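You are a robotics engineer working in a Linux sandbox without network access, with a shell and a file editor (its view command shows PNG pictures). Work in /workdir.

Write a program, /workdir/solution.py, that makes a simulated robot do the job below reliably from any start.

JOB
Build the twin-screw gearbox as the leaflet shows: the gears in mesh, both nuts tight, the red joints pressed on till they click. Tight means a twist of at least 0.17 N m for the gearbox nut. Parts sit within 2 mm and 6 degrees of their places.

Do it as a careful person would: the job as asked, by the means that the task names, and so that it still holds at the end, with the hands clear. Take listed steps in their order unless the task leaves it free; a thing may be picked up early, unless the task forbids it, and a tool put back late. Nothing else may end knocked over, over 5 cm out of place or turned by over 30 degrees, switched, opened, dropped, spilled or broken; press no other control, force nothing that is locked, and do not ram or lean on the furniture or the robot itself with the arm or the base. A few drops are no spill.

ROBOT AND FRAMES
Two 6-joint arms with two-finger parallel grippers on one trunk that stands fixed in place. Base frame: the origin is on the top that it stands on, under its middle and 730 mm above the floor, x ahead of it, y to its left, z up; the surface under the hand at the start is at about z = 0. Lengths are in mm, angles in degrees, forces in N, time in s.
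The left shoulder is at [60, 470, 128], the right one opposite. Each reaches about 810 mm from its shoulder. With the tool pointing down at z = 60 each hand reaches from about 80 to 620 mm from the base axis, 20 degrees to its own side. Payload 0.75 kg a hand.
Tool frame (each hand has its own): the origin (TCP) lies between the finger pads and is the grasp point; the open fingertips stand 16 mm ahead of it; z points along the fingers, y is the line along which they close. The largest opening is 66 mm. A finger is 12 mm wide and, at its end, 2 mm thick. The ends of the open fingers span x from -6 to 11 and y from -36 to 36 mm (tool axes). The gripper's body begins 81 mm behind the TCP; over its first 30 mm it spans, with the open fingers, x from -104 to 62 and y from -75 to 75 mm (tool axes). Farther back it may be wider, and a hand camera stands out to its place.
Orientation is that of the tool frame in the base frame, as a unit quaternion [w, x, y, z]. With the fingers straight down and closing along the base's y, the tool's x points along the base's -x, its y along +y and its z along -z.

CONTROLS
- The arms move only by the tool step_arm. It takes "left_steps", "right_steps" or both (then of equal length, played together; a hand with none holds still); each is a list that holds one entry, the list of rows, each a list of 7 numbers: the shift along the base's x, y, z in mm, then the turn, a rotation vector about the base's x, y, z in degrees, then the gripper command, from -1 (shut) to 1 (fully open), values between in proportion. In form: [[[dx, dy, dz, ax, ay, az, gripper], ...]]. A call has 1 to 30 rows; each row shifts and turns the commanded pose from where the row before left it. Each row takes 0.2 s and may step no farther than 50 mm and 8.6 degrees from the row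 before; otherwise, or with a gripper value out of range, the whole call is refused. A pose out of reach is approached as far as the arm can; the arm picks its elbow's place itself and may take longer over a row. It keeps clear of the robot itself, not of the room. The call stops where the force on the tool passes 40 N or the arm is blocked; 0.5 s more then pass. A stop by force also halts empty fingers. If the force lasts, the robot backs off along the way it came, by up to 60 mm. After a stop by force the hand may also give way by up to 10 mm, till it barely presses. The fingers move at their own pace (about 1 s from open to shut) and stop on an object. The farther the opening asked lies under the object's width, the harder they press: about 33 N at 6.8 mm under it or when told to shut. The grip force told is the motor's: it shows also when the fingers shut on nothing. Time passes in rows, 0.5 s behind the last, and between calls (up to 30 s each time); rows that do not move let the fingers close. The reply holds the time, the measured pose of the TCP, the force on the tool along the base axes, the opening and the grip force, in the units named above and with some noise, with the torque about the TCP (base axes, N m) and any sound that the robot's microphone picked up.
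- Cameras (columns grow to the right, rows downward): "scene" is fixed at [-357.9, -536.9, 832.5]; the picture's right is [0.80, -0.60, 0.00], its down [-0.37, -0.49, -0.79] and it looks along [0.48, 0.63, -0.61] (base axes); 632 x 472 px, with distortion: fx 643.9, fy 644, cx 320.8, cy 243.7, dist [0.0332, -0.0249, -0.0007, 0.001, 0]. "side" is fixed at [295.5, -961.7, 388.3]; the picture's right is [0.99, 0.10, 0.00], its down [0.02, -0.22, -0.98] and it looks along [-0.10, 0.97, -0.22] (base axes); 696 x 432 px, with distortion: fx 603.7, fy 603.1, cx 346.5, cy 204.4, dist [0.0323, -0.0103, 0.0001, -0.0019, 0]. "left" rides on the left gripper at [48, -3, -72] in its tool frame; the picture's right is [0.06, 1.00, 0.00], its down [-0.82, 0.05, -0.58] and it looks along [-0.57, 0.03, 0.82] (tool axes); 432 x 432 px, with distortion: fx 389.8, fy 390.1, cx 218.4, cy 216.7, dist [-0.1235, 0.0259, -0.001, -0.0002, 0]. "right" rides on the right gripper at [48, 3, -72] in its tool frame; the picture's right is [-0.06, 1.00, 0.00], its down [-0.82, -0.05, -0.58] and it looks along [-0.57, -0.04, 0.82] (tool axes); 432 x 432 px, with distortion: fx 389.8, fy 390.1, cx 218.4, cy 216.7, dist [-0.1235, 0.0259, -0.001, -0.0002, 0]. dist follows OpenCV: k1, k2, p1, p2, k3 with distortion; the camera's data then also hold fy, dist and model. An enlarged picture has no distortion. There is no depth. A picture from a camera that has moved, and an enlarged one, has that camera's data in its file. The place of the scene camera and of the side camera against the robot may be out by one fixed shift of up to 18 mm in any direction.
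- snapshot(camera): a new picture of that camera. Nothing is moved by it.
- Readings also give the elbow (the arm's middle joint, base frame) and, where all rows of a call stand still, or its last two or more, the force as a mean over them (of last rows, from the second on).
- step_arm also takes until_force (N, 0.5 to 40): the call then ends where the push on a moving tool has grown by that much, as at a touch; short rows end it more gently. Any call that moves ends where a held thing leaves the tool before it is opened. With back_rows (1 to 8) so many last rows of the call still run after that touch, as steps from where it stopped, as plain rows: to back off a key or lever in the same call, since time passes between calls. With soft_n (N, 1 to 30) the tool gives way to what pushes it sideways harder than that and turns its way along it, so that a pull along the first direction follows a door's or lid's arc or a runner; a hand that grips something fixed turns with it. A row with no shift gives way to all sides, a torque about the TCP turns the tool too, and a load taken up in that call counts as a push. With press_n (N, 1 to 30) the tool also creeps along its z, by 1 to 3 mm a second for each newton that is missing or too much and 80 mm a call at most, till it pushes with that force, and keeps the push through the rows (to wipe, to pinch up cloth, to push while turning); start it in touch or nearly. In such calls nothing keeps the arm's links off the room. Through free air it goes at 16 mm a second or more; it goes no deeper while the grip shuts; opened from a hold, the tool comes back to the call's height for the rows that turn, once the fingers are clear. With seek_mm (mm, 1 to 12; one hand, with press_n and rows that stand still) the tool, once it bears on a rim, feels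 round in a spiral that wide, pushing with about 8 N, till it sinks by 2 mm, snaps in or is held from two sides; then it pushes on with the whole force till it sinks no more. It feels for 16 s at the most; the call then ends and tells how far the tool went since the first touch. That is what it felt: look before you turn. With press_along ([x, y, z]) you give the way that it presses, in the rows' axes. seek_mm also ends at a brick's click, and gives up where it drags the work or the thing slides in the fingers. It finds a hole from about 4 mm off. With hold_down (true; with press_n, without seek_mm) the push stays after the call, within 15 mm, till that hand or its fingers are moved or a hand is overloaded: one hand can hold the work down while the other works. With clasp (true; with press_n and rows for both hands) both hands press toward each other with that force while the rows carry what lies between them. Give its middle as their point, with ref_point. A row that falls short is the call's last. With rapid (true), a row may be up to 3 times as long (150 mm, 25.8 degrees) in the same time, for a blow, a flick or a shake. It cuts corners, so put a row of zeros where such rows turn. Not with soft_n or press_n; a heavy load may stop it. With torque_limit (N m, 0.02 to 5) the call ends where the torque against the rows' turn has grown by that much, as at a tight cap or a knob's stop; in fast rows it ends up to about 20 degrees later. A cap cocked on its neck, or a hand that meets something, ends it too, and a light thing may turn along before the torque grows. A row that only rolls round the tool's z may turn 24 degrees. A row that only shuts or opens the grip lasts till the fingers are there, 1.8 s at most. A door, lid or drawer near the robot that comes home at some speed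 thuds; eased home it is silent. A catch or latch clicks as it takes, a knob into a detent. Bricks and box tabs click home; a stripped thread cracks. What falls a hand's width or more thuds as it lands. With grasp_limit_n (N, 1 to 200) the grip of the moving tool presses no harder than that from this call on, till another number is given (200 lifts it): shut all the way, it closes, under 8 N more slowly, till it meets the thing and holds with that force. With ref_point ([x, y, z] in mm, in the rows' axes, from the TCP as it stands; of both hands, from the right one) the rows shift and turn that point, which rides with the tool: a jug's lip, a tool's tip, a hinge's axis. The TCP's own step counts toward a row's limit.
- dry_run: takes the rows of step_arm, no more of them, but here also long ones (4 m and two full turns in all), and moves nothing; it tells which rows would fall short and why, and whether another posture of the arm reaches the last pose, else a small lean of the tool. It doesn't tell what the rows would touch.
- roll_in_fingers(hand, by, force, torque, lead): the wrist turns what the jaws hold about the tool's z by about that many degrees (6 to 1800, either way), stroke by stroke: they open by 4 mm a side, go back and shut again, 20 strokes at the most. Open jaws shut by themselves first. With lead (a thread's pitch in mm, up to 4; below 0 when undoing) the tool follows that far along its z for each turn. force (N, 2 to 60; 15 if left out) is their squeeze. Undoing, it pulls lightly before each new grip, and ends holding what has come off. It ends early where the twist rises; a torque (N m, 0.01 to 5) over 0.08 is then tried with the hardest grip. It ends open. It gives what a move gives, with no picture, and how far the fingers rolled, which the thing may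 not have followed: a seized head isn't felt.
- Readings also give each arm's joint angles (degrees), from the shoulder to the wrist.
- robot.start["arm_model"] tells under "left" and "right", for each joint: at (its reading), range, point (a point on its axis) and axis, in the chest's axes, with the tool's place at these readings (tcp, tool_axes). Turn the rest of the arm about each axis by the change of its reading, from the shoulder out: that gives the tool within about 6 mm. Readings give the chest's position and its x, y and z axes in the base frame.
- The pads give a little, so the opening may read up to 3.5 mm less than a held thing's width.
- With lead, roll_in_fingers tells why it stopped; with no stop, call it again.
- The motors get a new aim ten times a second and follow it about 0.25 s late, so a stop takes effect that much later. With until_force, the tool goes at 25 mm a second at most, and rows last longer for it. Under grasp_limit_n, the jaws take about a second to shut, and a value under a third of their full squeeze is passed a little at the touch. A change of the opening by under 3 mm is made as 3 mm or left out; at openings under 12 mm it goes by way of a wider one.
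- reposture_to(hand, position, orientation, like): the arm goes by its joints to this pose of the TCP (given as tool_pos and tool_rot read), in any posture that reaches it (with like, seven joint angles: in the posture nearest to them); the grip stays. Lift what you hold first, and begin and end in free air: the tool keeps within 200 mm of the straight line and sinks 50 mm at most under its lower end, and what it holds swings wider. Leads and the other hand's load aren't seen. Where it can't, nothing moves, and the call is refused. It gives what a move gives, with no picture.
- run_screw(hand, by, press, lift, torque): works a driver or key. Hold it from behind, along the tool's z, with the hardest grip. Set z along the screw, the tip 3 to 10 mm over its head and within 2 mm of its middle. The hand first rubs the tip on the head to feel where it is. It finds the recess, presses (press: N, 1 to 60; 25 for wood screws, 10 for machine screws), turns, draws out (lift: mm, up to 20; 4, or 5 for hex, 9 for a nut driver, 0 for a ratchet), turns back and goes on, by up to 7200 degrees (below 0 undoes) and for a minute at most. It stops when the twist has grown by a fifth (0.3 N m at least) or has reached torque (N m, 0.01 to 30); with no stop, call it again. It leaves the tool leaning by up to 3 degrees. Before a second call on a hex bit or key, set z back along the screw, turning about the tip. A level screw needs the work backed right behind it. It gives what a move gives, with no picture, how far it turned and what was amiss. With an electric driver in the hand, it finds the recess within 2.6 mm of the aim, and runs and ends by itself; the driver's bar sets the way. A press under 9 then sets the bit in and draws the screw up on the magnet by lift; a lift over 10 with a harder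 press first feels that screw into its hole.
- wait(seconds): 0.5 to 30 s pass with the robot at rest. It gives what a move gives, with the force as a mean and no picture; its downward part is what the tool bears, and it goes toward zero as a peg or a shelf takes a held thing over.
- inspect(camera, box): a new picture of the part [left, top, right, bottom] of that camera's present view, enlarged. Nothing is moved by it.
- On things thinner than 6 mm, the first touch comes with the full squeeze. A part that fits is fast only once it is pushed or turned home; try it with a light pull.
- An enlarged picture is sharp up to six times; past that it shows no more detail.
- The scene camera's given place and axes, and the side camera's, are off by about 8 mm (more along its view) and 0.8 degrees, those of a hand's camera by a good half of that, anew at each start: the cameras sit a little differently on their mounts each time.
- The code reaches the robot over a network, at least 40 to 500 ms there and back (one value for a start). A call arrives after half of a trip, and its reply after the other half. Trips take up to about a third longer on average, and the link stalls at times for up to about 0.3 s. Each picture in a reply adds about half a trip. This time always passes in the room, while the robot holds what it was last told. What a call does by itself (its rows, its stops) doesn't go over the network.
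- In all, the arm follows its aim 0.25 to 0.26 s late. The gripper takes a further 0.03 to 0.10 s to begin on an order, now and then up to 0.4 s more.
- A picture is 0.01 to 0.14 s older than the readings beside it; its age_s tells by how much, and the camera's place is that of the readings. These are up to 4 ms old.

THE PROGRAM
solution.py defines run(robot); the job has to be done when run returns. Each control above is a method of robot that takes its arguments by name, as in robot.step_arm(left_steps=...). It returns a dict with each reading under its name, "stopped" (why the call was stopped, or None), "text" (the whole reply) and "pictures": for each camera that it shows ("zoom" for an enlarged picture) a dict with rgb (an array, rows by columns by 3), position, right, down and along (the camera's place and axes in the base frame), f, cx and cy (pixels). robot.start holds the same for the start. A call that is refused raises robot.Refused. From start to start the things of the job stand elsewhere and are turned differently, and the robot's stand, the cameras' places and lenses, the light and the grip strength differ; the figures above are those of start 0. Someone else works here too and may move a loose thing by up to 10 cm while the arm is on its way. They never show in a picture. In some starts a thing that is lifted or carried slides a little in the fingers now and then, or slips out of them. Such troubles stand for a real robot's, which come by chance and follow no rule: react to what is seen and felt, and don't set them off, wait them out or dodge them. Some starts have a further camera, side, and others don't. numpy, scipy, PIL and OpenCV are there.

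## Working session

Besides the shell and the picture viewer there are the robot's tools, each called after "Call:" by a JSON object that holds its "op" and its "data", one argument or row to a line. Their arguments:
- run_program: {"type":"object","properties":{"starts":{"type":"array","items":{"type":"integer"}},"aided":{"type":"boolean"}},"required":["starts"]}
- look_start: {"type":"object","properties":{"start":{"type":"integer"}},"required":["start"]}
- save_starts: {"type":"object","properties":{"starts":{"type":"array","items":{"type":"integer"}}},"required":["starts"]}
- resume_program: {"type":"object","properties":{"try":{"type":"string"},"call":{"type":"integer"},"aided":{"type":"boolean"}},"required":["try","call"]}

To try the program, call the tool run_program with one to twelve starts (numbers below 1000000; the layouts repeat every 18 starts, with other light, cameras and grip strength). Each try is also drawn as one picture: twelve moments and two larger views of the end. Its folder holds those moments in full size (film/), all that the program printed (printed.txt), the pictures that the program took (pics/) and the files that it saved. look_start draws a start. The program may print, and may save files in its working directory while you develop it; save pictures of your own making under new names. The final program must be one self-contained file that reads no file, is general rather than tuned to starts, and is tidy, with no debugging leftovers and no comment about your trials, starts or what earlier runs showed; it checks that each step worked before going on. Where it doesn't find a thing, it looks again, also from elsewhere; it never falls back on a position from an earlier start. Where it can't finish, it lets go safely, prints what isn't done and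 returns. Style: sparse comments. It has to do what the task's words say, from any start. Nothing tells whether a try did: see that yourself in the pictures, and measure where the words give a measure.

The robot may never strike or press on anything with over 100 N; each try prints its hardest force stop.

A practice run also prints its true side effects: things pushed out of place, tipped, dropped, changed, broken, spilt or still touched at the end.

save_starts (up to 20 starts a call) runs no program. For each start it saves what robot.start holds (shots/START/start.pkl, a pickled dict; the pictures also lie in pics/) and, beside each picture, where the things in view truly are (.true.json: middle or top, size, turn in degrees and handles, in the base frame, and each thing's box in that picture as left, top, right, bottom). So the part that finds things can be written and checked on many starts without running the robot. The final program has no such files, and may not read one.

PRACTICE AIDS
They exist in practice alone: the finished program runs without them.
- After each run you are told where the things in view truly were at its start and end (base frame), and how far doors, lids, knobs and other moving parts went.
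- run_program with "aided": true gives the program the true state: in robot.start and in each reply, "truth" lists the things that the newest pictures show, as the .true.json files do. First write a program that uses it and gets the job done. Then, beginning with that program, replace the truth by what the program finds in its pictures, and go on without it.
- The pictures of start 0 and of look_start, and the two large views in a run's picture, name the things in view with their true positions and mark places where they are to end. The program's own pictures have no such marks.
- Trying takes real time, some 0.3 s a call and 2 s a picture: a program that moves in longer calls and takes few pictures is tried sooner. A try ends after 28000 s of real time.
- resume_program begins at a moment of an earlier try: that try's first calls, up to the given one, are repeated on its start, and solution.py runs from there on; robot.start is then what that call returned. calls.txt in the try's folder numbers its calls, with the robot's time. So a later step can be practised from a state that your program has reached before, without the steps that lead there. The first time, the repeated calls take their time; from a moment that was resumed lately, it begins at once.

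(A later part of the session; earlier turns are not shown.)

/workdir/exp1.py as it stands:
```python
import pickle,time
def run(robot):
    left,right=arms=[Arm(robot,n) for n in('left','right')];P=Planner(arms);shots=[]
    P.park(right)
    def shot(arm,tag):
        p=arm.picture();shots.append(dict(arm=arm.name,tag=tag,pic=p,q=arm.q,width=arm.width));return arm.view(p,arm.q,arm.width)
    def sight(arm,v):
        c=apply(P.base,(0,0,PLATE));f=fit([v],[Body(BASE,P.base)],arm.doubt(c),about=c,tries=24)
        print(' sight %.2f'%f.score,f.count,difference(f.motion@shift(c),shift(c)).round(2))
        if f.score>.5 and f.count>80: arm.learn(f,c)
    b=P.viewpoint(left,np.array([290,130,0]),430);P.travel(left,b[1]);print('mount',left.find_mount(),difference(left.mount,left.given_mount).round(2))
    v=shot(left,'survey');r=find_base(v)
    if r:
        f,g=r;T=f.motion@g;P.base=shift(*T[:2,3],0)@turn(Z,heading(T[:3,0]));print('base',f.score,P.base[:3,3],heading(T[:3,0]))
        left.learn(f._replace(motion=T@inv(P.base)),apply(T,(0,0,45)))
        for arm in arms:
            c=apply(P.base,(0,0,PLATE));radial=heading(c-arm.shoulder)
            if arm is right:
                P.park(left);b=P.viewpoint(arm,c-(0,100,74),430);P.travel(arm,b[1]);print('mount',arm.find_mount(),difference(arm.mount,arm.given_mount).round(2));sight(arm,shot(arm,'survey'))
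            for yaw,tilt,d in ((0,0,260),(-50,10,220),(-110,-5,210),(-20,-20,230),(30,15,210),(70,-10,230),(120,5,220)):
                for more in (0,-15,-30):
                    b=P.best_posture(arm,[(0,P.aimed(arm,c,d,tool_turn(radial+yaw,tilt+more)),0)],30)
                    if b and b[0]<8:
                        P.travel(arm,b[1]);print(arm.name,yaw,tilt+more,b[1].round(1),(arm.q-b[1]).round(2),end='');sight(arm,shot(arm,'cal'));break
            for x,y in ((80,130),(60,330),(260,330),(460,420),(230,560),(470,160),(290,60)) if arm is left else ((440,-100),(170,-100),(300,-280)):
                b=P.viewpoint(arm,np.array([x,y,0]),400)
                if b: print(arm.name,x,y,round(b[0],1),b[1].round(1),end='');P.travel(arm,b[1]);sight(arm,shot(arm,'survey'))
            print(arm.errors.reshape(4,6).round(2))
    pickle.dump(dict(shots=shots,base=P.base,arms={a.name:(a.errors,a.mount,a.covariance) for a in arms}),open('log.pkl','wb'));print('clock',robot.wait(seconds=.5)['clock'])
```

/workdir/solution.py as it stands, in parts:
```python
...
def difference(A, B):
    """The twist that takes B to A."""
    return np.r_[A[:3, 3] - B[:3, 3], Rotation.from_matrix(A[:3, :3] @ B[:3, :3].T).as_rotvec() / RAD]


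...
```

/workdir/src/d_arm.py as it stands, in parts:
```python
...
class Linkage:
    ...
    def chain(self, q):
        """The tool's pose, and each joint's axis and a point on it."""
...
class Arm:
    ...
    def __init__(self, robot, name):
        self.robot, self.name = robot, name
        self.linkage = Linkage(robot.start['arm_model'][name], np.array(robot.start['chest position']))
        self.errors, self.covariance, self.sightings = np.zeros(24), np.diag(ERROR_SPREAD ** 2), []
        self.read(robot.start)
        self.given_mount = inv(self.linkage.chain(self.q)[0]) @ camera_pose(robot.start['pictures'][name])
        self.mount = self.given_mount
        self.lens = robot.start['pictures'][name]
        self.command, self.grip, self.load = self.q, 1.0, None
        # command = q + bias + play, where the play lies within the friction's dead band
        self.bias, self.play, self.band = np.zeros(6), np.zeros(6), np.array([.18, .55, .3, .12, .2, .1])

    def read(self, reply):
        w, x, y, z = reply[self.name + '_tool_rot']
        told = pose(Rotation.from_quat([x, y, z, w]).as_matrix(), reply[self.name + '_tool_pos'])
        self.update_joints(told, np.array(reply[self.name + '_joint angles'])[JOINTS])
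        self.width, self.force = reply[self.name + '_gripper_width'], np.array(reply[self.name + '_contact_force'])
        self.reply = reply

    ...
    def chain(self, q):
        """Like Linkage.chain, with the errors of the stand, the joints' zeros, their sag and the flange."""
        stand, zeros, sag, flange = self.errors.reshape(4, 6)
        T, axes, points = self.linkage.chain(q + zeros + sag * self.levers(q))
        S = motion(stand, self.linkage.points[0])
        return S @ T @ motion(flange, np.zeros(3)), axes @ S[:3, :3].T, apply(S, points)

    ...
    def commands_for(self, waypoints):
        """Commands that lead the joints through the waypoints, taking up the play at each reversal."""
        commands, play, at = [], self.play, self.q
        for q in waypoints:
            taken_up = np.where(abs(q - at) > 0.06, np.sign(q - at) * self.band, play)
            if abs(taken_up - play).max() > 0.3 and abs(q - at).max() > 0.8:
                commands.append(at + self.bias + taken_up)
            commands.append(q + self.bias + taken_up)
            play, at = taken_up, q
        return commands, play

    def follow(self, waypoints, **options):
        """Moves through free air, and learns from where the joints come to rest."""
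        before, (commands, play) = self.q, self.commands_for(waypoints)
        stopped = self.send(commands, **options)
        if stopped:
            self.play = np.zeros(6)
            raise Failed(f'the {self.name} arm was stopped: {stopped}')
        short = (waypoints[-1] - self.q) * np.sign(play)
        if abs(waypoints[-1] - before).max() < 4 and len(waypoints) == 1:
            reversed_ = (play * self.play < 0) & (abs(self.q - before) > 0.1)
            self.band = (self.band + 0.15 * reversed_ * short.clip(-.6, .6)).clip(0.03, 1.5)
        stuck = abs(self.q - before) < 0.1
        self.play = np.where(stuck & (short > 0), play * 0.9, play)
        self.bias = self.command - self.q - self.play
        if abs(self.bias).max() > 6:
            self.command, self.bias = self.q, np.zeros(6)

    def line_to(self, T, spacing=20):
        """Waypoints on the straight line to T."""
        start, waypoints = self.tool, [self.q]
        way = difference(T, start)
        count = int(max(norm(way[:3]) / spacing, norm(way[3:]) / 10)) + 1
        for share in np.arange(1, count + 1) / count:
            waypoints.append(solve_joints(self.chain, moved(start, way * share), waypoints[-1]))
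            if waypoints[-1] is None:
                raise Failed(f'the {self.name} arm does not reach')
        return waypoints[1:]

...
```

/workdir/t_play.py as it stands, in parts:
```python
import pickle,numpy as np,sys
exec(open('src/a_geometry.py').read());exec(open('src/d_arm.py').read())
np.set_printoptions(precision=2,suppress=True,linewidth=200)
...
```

```bash
cd /workdir; python3 - <<'E'
s=open('src/d_arm.py').read()
s=s.replace('''        # command = q + bias + play, where the play lies within the friction's dead band
        self.bias, self.play, self.band = np.zeros(6), np.zeros(6), np.array([.18, .55, .3, .12, .2, .1])''','''        # in free air command = q + play, and the play lies within the friction's dead band
        self.play, self.band = np.zeros(6), np.array([.18, .55, .3, .12, .2, .1])''')
s=s.replace("at + self.bias + taken_up","at + taken_up").replace("q + self.bias + taken_up","q + taken_up")
a=s.index("        self.bias = self.command - self.q - self.play");b=s.index("    def line_to")
s=s[:a]+"        self.command = self.q + self.play\n\n"+s[b:]
open('src/d_arm.py','w').write(s)
s=open('exp1.py').read()
s=s.replace("def run(robot):","def run(robot):\n    np.set_printoptions(suppress=True,linewidth=200)")
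s=s.replace("print(arm.name,yaw,tilt+more,b[1].round(1),(arm.q-b[1]).round(2),end='')","print(arm.name,yaw,tilt+more,difference(arm.tool,arm.chain(b[1])[0]).round(1),end='')")
s=s.replace("print('clock',robot.wait(seconds=.5)['clock'])","print('clock',robot.wait(seconds=.5)['clock'],' '*1500)")
open('exp1.py','w').write(s)
E
cat src/*.py exp1.py > solution.py
```

```text
(no output)
```

Call:
{"op": "run_program", "data": {
  "starts": [1,6,10,12,16]
}}

```text
start 1: the program ran to its end; ended at 108 s after 50 calls; force stops 0; side effects: none; picture: runs/009_start1/film.png
truly, at the start (base frame, mm): bronze bush middle [265.0, -80.0, 8.0], turned 167.0 degrees; bronze bush middle [249.0, -139.0, 8.0], turned 26.0 degrees; bronze bush middle [23.0, 254.0, 8.0], turned -171.0 degrees; bronze bush middle [221.0, -2.0, 8.0], turned -154.0 degrees; large gear middle [341.0, 453.0, 32.0], turned -178.0 degrees; small gear middle [371.0, 37.0, 6.0], turned -50.0 degrees; spacer sleeve middle [435.0, 454.0, 14.0], turned 56.0 degrees; large gear middle [395.0, 312.0, 32.0], turned 149.0 degrees; small gear middle [193.0, 456.0, 6.0], turned -70.0 degrees; spacer sleeve middle [360.0, 185.0, 14.0], turned -112.0 degrees; bearing bar middle [424.0, 156.0, 17.0], turned -84.0 degrees; gearbox nut middle [200.0, 218.0, 7.0], turned 161.0 degrees; drive joint middle [433.0, -41.0, 8.0], turned -109.0 degrees; gearbox nut middle [380.0, -33.0, 7.0], turned -172.0 degrees; drive joint middle [176.0, -6.0, 8.0], turned 141.0 degrees; pump nut middle [270.0, -205.0, 96.0], turned -90.0 degrees
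truly, at the end (base frame, mm): bronze bush middle [265.0, -80.0, 8.0], turned 167.0 degrees; bronze bush middle [249.0, -139.0, 8.0], turned 26.0 degrees; bronze bush middle [23.0, 254.0, 8.0], turned -171.0 degrees; bronze bush middle [221.0, -2.0, 8.0], turned -154.0 degrees; large gear middle [341.0, 453.0, 32.0], turned -178.0 degrees; small gear middle [371.0, 37.0, 6.0], turned -50.0 degrees; spacer sleeve middle [435.0, 454.0, 14.0], turned 56.0 degrees; large gear middle [395.0, 312.0, 32.0], turned 149.0 degrees; small gear middle [193.0, 456.0, 6.0], turned -70.0 degrees; spacer sleeve middle [360.0, 185.0, 14.0], turned -112.0 degrees; bearing bar middle [424.0, 156.0, 17.0], turned -84.0 degrees; gearbox nut middle [200.0, 218.0, 7.0], turned 161.0 degrees; drive joint middle [433.0, -41.0, 8.0], turned -109.0 degrees; gearbox nut middle [380.0, -33.0, 7.0], turned -172.0 degrees; drive joint middle [176.0, -6.0, 8.0], turned 141.0 degrees; pump nut middle [270.0, -295.0, 96.0], turned -90.0 degrees
[ 1.02  0.22  6.01 -0.14 -0.05 -0.01]
 sight 0.83 243 [ 16.11 -14.66 -11.31  -2.08  -4.24   3.16]
right 0 -15 [-0.  -0.7  6.2 -1.5  1.2  0.2] sight 0.62 332 [-1.35 -3.16  1.41 -0.05 -1.18  0.43]
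right -50 -20 [-3.3 -0.5 -8.7 -1.7 -0.1  0.3] sight 0.68 393 [-1.41  0.04  1.11  0.5  -0.71  0.07]
right -20 -20 [ 4.1  2.1  0.2  0.2  0.8 -0.5] sight 0.67 389 [ 0.03 -0.    0.45 -0.07 -0.07 -0.18]
right 30 -15 [-0.9 -4.   1.9 -0.3  1.6  0.3] sight 0.70 345 [ 0.12 -0.19  0.41  0.08 -0.09  0.07]
right 440 -100 3.2 [  56.    18.6   52.9  -28.1   88.9 -133.7] sight 0.84 52 [ 0.85  0.7   0.03  0.17 -0.11  0.01]
right 170 -100 0.1 [ 94.5  -1.   79.5 -35.4 100.2 -97.6] sight 0.74 103 [ 1.17 -1.34 -1.32 -0.03 -0.03 -0.02]
right 300 -280 0.6 [ 62.7 -15.8  95.  -35.2  98.7 -98.6] sight 0.00 0 [0. 0. 0. 0. 0. 0.]
[[-12.66  16.31  -0.56   0.01   0.13  -2.63]
 [ -0.66  -0.25  -0.36   4.51   0.68   2.32]
 [  0.     0.07  -0.11  -0.35  -0.43   0.  ]
 [ -0.77  -0.47   0.04  -0.09  -0.04   0.04]]
clock 107.8

start 6: the program ran to its end; ended at 109 s after 54 calls; force stops 0; side effects: none; picture: runs/009_start6/film.png
truly, at the start (base frame, mm): bronze bush middle [266.0, 21.0, 8.0], turned -7.0 degrees; bronze bush middle [430.0, 175.0, 8.0], turned 118.0 degrees; bronze bush middle [346.0, -122.0, 8.0], turned -77.0 degrees; bronze bush middle [312.0, -87.0, 8.0], turned -3.0 degrees; large gear middle [369.0, 379.0, 27.0], turned 111.0 degrees; small gear middle [262.0, 151.0, 6.0], turned 71.0 degrees; spacer sleeve middle [211.0, 148.0, 14.0], turned -178.0 degrees; large gear middle [89.0, 247.0, 32.0], turned 3.0 degrees; small gear middle [432.0, 216.0, 6.0], turned 103.0 degrees; spacer sleeve middle [457.0, 269.0, 14.0], turned -111.0 degrees; bearing bar middle [459.0, 48.0, 17.0], turned -83.0 degrees; gearbox nut middle [271.0, -159.0, 7.0], turned 12.0 degrees; drive joint middle [479.0, -130.0, 8.0], turned 27.0 degrees; gearbox nut middle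 [231.0, 203.0, 7.0], turned 37.0 degrees; drive joint middle [198.0, 44.0, 8.0], turned 56.0 degrees; pump nut middle [320.0, -255.0, 96.0], turned -90.0 degrees
truly, at the end (base frame, mm): bronze bush middle [266.0, 21.0, 8.0], turned -7.0 degrees; bronze bush middle [430.0, 175.0, 8.0], turned 118.0 degrees; bronze bush middle [346.0, -122.0, 8.0], turned -77.0 degrees; bronze bush middle [312.0, -87.0, 8.0], turned -3.0 degrees; large gear middle [369.0, 379.0, 27.0], turned 111.0 degrees; small gear middle [262.0, 151.0, 6.0], turned 71.0 degrees; spacer sleeve middle [211.0, 148.0, 14.0], turned -178.0 degrees; large gear middle [89.0, 247.0, 32.0], turned 3.0 degrees; small gear middle [432.0, 216.0, 6.0], turned 103.0 degrees; spacer sleeve middle [457.0, 269.0, 14.0], turned -111.0 degrees; bearing bar middle [459.0, 48.0, 17.0], turned -83.0 degrees; gearbox nut middle [271.0, -159.0, 7.0], turned 12.0 degrees; drive joint middle [479.0, -130.0, 8.0], turned 27.0 degrees; gearbox nut middle [231.0, 203.0, 7.0], turned 37.0 degrees; drive joint middle [198.0, 44.0, 8.0], turned 56.0 degrees; pump nut middle [320.0, -255.0, 96.0], turned -90.0 degrees
6.12  4.12 -1.42  3.36]
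right 0 -15 [-3.3 -1.6 -1.  -2.3  2.3  0.5] sight 0.67 348 [-0.59 -2.98  0.7   0.97 -0.51  0.15]
right -50 -20 [-1.5 -1.6  0.1 -1.3 -1.2  0.2] sight 0.75 377 [ 0.68 -0.45 -2.03 -0.55 -0.11  0.05]
right -20 -20 [ 3.5  0.2 -0.   0.1  0.7 -0.6] sight 0.71 383 [ 0.23  0.01  0.55  0.02 -0.04  0.02]
right 30 -15 [-0.2 -2.2  1.2  0.1  1.7 -0.1] sight 0.60 393 [-0.29 -0.62  0.38  0.28  0.04  0.04]
right 70 -25 [ 1.2 -0.6 -2.7  0.2  1.3 -0.5] sight 0.73 377 [ 0.3   1.4   2.13  0.36  0.3  -0.06]
right 440 -100 2.8 [  53.6   17.    54.5  -20.5   85.3 -133.8] sight 0.83 103 [-0.49  0.15 -0.04  0.04  0.06  0.  ]
right 170 -100 0.1 [ 92.6  -2.3  80.4 -27.9  97.  -97.4] sight 0.92 56 [-0.2   0.78  0.64  0.08  0.    0.06]
right 300 -280 0.6 [ 60.8 -18.   96.4 -27.7  95.9 -98.7] sight 0.00 0 [0. 0. 0. 0. 0. 0.]
[[-1.74 14.72  0.72 -0.06  0.11 -0.75]
 [-0.19  0.11 -0.23 -2.67  3.98  2.6 ]
 [ 0.    0.02  0.07 -0.69 -0.31  0.  ]
 [-0.66  0.12 -0.03 -0.25  0.35  0.05]]
clock 108.9

start 10: the program crashed; ended at 36 s after 21 calls; force stops 0; side effects: none; picture: runs/009_start10/film.png
truly, at the start (base frame, mm): bronze bush middle [420.0, -54.0, 8.0], turned 131.0 degrees; bronze bush middle [88.0, 174.0, 8.0], turned 174.0 degrees; bronze bush middle [242.0, -77.0, 8.0], turned 153.0 degrees; bronze bush middle [390.0, 188.0, 8.0], turned -51.0 degrees; large gear middle [313.0, 413.0, 32.0], turned 49.0 degrees; small gear middle [473.0, 335.0, 6.0], turned 13.0 degrees; spacer sleeve middle [444.0, 222.0, 14.0], turned -40.0 degrees; large gear middle [321.0, 191.0, 27.0], turned -156.0 degrees; small gear middle [429.0, 285.0, 6.0], turned 165.0 degrees; spacer sleeve middle [498.0, 231.0, 14.0], turned -22.0 degrees; bearing bar middle [462.0, 92.0, 17.0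], turned -102.0 degrees; gearbox nut middle [177.0, 107.0, 7.0], turned -11.0 degrees; drive joint middle [415.0, -150.0, 8.0], turned 111.0 degrees; gearbox nut middle [147.0, -8.0, 7.0], turned -142.0 degrees; drive joint middle [236.0, 145.0, 8.0], turned 36.0 degrees; pump nut middle [320.0, -255.0, 96.0], turned -90.0 degrees
truly, at the end (base frame, mm): bronze bush middle [420.0, -54.0, 8.0], turned 131.0 degrees; bronze bush middle [88.0, 174.0, 8.0], turned 174.0 degrees; bronze bush middle [242.0, -77.0, 8.0], turned 153.0 degrees; bronze bush middle [390.0, 188.0, 8.0], turned -51.0 degrees; large gear middle [313.0, 413.0, 32.0], turned 49.0 degrees; small gear middle [473.0, 335.0, 6.0], turned 13.0 degrees; spacer sleeve middle [444.0, 222.0, 14.0], turned -40.0 degrees; large gear middle [321.0, 191.0, 27.0], turned -156.0 degrees; small gear middle [429.0, 285.0, 6.0], turned 165.0 degrees; spacer sleeve middle [498.0, 231.0, 14.0], turned -22.0 degrees; bearing bar middle [462.0, 92.0, 17.0], turned -102.0 degrees; gearbox nut middle [177.0, 107.0, 7.0], turned -11.0 degrees; drive joint middle [415.0, -150.0, 8.0], turned 111.0 degrees; gearbox nut middle [147.0, -8.0, 7.0], turned -142.0 degrees; drive joint middle [236.0, 145.0, 8.0], turned 36.0 degrees; pump nut middle [320.0, -345.0, 96.0], turned -90.0 degrees
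mount True [ 5.53  0.01 -2.89  0.06 -0.25 -0.15]
base 0.7882766534374144 [344.32138839  69.24486685   0.        ] 3.489203727631924
left 0 0 [-3.  -0.7  1.7  0.8  1.9 -0.5] sight 0.75 358 [ 1.58 -1.88  3.02 -0.58 -1.51 -0.52]
left -50 10 [ 0.1  0.9 -2.8 -0.1  1.  -0.5] sight 0.75 349 [ 0.46 -1.43 -0.13 -0.08 -0.52  0.06]
left -110 -5 [ 0.4  0.2 -1.  -0.2  1.3  0.5] sight 0.79 365 [-0.16 -0.92 -1.21  0.42 -0.13 -0.04]
left -20 -20 [-0.8 -0.1  3.   1.8 -0.1  0. ] sight 0.71 351 [ 0.28 -0.68  0.26 -0.18  0.22 -0.23]
left 30 15 [-0.3 -0.1 -1.8  1.1 -0.5 -0.5] sight 0.78 350 [-0.55 -0.45  0.61  0.15 -0.12  0.06]
left 70 -10 [-0.2 -0.9 -2.8  0.9 -0.4 -0.3] sight 0.73 339 [-0.17 -0.51  0.11 -0.17 -0.16  0.1 ]
left 120 5 [ 1.5  2.8  1.2  1.5 -0.6  0.7] sight 0.77 338 [-0.14 -0.07  0.13 -0.04  0.03 -0.02]
left 80 130 1.0 [65.2 -7.6 88.5 28.6 96.5 99. ] sight 0.83 95 [-0.28 -0.1  -0.34 -0.03 -0.02  0.  ]
left 60 330 10.4 [ 20.8 -48.6 117.3  30.9 114.4  93.5]Traceback (most recent call last):
  File "<frozen runpy>", line 203, in _run_module_as_main
  File "<frozen runpy>", line 88, in _run_code
  File "solution.py", line 834, in run
    if b: print(arm.name,x,y,round(b[0],1),b[1].round(1),end='');P.travel(arm,b[1]);sight(arm,shot(arm,'survey'))
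                                                                 ~~~~~~~~^^^^^^^^^^
  File "solution.py", line 784, in travel
    arm.follow(best[1][1:])
    ~~~~~~~~~~^^^^^^^^^^^^^
  File "solution.py", line 593, in follow
    raise Failed(f'the {self.name} arm was stopped: {stopped}')
<run_path>.Failed: the left arm was stopped: stopped in row 9 (left hand): the arm was blocked; the commanded pose is now the measured one

start 12: the program ran to its end; ended at 95 s after 53 calls; force stops 0; side effects: none; picture: runs/009_start12/film.png
truly, at the start (base frame, mm): bronze bush middle [167.0, 292.0, 8.0], turned 69.0 degrees; bronze bush middle [430.0, 324.0, 8.0], turned -122.0 degrees; bronze bush middle [243.0, 171.0, 8.0], turned 167.0 degrees; bronze bush middle [480.0, 9.0, 8.0], turned -106.0 degrees; large gear middle [64.0, 156.0, 32.0], turned -63.0 degrees; small gear middle [508.0, 413.0, 6.0], turned 160.0 degrees; spacer sleeve middle [149.0, 101.0, 14.0], turned 101.0 degrees; large gear middle [352.0, -103.0, 32.0], turned 67.0 degrees; small gear middle [406.0, 231.0, 6.0], turned 24.0 degrees; spacer sleeve middle [272.0, 77.0, 14.0], turned 108.0 degrees; bearing bar middle [434.0, 84.0, 17.0], turned -88.0 degrees; gearbox nut middle [156.0, -79.0, 7.0], turned 67.0 degrees; drive joint middle [445.0, -77.0, 8.0], turned -119.0 degrees; gearbox nut middle [452.0, -141.0, 7.0], turned 68.0 degrees; drive joint middle [183.0, 143.0, 8.0], turned 13.0 degrees; pump nut middle [320.0, -255.0, 96.0], turned -90.0 degrees
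truly, at the end (base frame, mm): bronze bush middle [167.0, 292.0, 8.0], turned 69.0 degrees; bronze bush middle [430.0, 324.0, 8.0], turned -122.0 degrees; bronze bush middle [243.0, 171.0, 8.0], turned 167.0 degrees; bronze bush middle [480.0, 9.0, 8.0], turned -106.0 degrees; large gear middle [64.0, 156.0, 32.0], turned -63.0 degrees; small gear middle [508.0, 413.0, 6.0], turned 160.0 degrees; spacer sleeve middle [149.0, 101.0, 14.0], turned 101.0 degrees; large gear middle [352.0, -103.0, 32.0], turned 67.0 degrees; small gear middle [406.0, 231.0, 6.0], turned 24.0 degrees; spacer sleeve middle [272.0, 77.0, 14.0], turned 108.0 degrees; bearing bar middle [434.0, 84.0, 17.0], turned -88.0 degrees; gearbox nut middle [156.0, -79.0, 7.0], turned 67.0 degrees; drive joint middle [445.0, -77.0, 8.0], turned -119.0 degrees; gearbox nut middle [452.0, -141.0, 7.0], turned 68.0 degrees; drive joint middle [183.0, 143.0, 8.0], turned 13.0 degrees; pump nut middle [320.0, -255.0, 96.0], turned -90.0 degrees

right 0 -15 [-1.7 -0.4  0.6 -1.9  2.2  0.2] sight 0.71 345 [ 1.84 -3.03 -1.21 -0.28  0.28 -0.47]
right -50 -20 [-1.4 -1.6 -1.6 -1.4 -0.8  0.2] sight 0.76 319 [ 1.29 -1.11 -1.11 -0.49 -0.33 -0.11]
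right -20 -20 [ 3.   1.7 -1.3 -0.   0.7 -0.5] sight 0.68 384 [ 0.24 -0.26 -0.08 -0.09 -0.15 -0.11]
right 30 -15 [-0.5 -1.5  1.  -0.   1.7  0.2] sight 0.73 394 [ 0.35 -0.04  1.37  0.09  0.03  0.03]
right 70 -40 [ 1.9 -0.5  5.8  0.8  0.5 -0.3] sight 0.70 344 [-0.8   0.23 -0.24  0.14 -0.06 -0.1 ]
right 440 -100 2.8 [  53.2   25.3   43.4  -23.    93.8 -128.2] sight 0.76 127 [-0.61  0.07 -0.6  -0.07  0.09 -0.07]
right 170 -100 0.0 [ 89.2   5.6  72.6 -29.3 102.  -93.2] sight 0.84 84 [ 0.55 -0.54 -0.26 -0.12 -0.15 -0.  ]
right 300 -280 0.6 [ 60.7 -11.4  91.9 -29.1 100.7 -90.6] sight 0.00 0 [0. 0. 0. 0. 0. 0.]
[[ -2.91 -15.36  -0.92   0.07   0.29   2.09]
 [  0.52  -0.18  -0.26  -1.8   -0.71  -1.58]
 [  0.     0.07  -0.03  -0.64  -0.61   0.  ]
 [ -0.65   0.17  -0.35  -0.13   0.    -0.03]]
clock 95.0

start 16: the program ran to its end; ended at 84 s after 47 calls; force stops 0; side effects: none; picture: runs/009_start16/film.png
truly, at the start (base frame, mm): bronze bush middle [238.0, 165.0, 8.0], turned 53.0 degrees; bronze bush middle [386.0, 127.0, 8.0], turned -120.0 degrees; bronze bush middle [220.0, 391.0, 8.0], turned -128.0 degrees; bronze bush middle [482.0, 318.0, 8.0], turned 87.0 degrees; large gear middle [493.0, 598.0, 32.0], turned -84.0 degrees; small gear middle [207.0, 495.0, 6.0], turned 87.0 degrees; spacer sleeve middle [211.0, 310.0, 14.0], turned -149.0 degrees; large gear middle [164.0, 586.0, 32.0], turned 74.0 degrees; small gear middle [470.0, 463.0, 6.0], turned 116.0 degrees; spacer sleeve middle [260.0, 367.0, 14.0], turned -125.0 degrees; bearing bar middle [430.0, 217.0, 17.0], turned -91.0 degrees; gearbox nut middle [430.0, 52.0, 7.0], turned -19.0 degrees; drive joint middle [234.0, 36.0, 8.0], turned 100.0 degrees; gearbox nut middle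 [231.0, 243.0, 7.0], turned 135.0 degrees; drive joint middle [318.0, 86.0, 8.0], turned 86.0 degrees; beacon mast middle [372.0, -607.0, 31.0], turned -90.0 degrees
truly, at the end (base frame, mm): bronze bush middle [238.0, 165.0, 8.0], turned 53.0 degrees; bronze bush middle [386.0, 127.0, 8.0], turned -120.0 degrees; bronze bush middle [220.0, 391.0, 8.0], turned -128.0 degrees; bronze bush middle [482.0, 318.0, 8.0], turned 87.0 degrees; large gear middle [493.0, 598.0, 32.0], turned -84.0 degrees; small gear middle [207.0, 495.0, 6.0], turned 87.0 degrees; spacer sleeve middle [211.0, 310.0, 14.0], turned -149.0 degrees; large gear middle [164.0, 586.0, 32.0], turned 74.0 degrees; small gear middle [470.0, 463.0, 6.0], turned 116.0 degrees; spacer sleeve middle [260.0, 367.0, 14.0], turned -125.0 degrees; bearing bar middle [430.0, 217.0, 17.0], turned -91.0 degrees; gearbox nut middle [430.0, 52.0, 7.0], turned -19.0 degrees; drive joint middle [234.0, 36.0, 8.0], turned 100.0 degrees; gearbox nut middle [231.0, 243.0, 7.0], turned 135.0 degrees; drive joint middle [318.0, 86.0, 8.0], turned 86.0 degrees; pump nut middle [320.0, -145.0, 96.0], turned -90.0 degrees
 60 0.6 [  77.    15.    59.3  -30.8   98.4 -110. ] sight 0.83 118 [ 0.16  0.58 -0.42  0.06 -0.08  0.02]
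[[10.    7.54  0.17 -0.08  0.07 -0.77]
 [ 0.19  0.3  -0.39  0.73 -0.15  1.43]
 [ 0.    0.16  0.05 -0.36 -0.1   0.  ]
 [-0.2  -0.03 -0.09 -0.22 -0.21 -0.03]]
mount True [ 8.97  2.05 -2.82 -0.18  0.31 -0.3 ]
 sight 0.67 189 [-6.14  1.55  0.8  -1.95 -2.24  3.65]
right 0 -30 [ 7.5 -7.3 -4.2 -0.5  1.4 -0.8] sight 0.62 327 [-2.07  1.45 -0.56  0.01 -0.27  0.41]
right -20 -50 [-6.   1.7 -5.7 -1.1 -0.5  0.9] sight 0.65 355 [ 0.51  0.52  0.53  0.08 -0.13  0.15]
right 440 -100 3.8 [ 32.5  22.6  48.8  23.1  92.9 122. ] sight 0.00 0 [0. 0. 0. 0. 0. 0.]
right 170 -100 0.7 [ 55.1  -8.   89.6  25.1  87.  111. ] sight 0.00 0 [0. 0. 0. 0. 0. 0.]
right 300 -280 0.0 [ 14.6  -5.7  87.2  27.5 107.   75.9] sight 0.00 0 [0. 0. 0. 0. 0. 0.]
[[-9.05  3.2   2.54  0.    0.02 -1.46]
 [-0.36 -0.04 -0.04  2.35 -1.15  3.17]
 [ 0.   -0.06 -0.11 -0.34 -0.08  0.  ]
 [ 0.06  0.01 -0.27  0.06  0.03  0.06]]
clock 84.0
```

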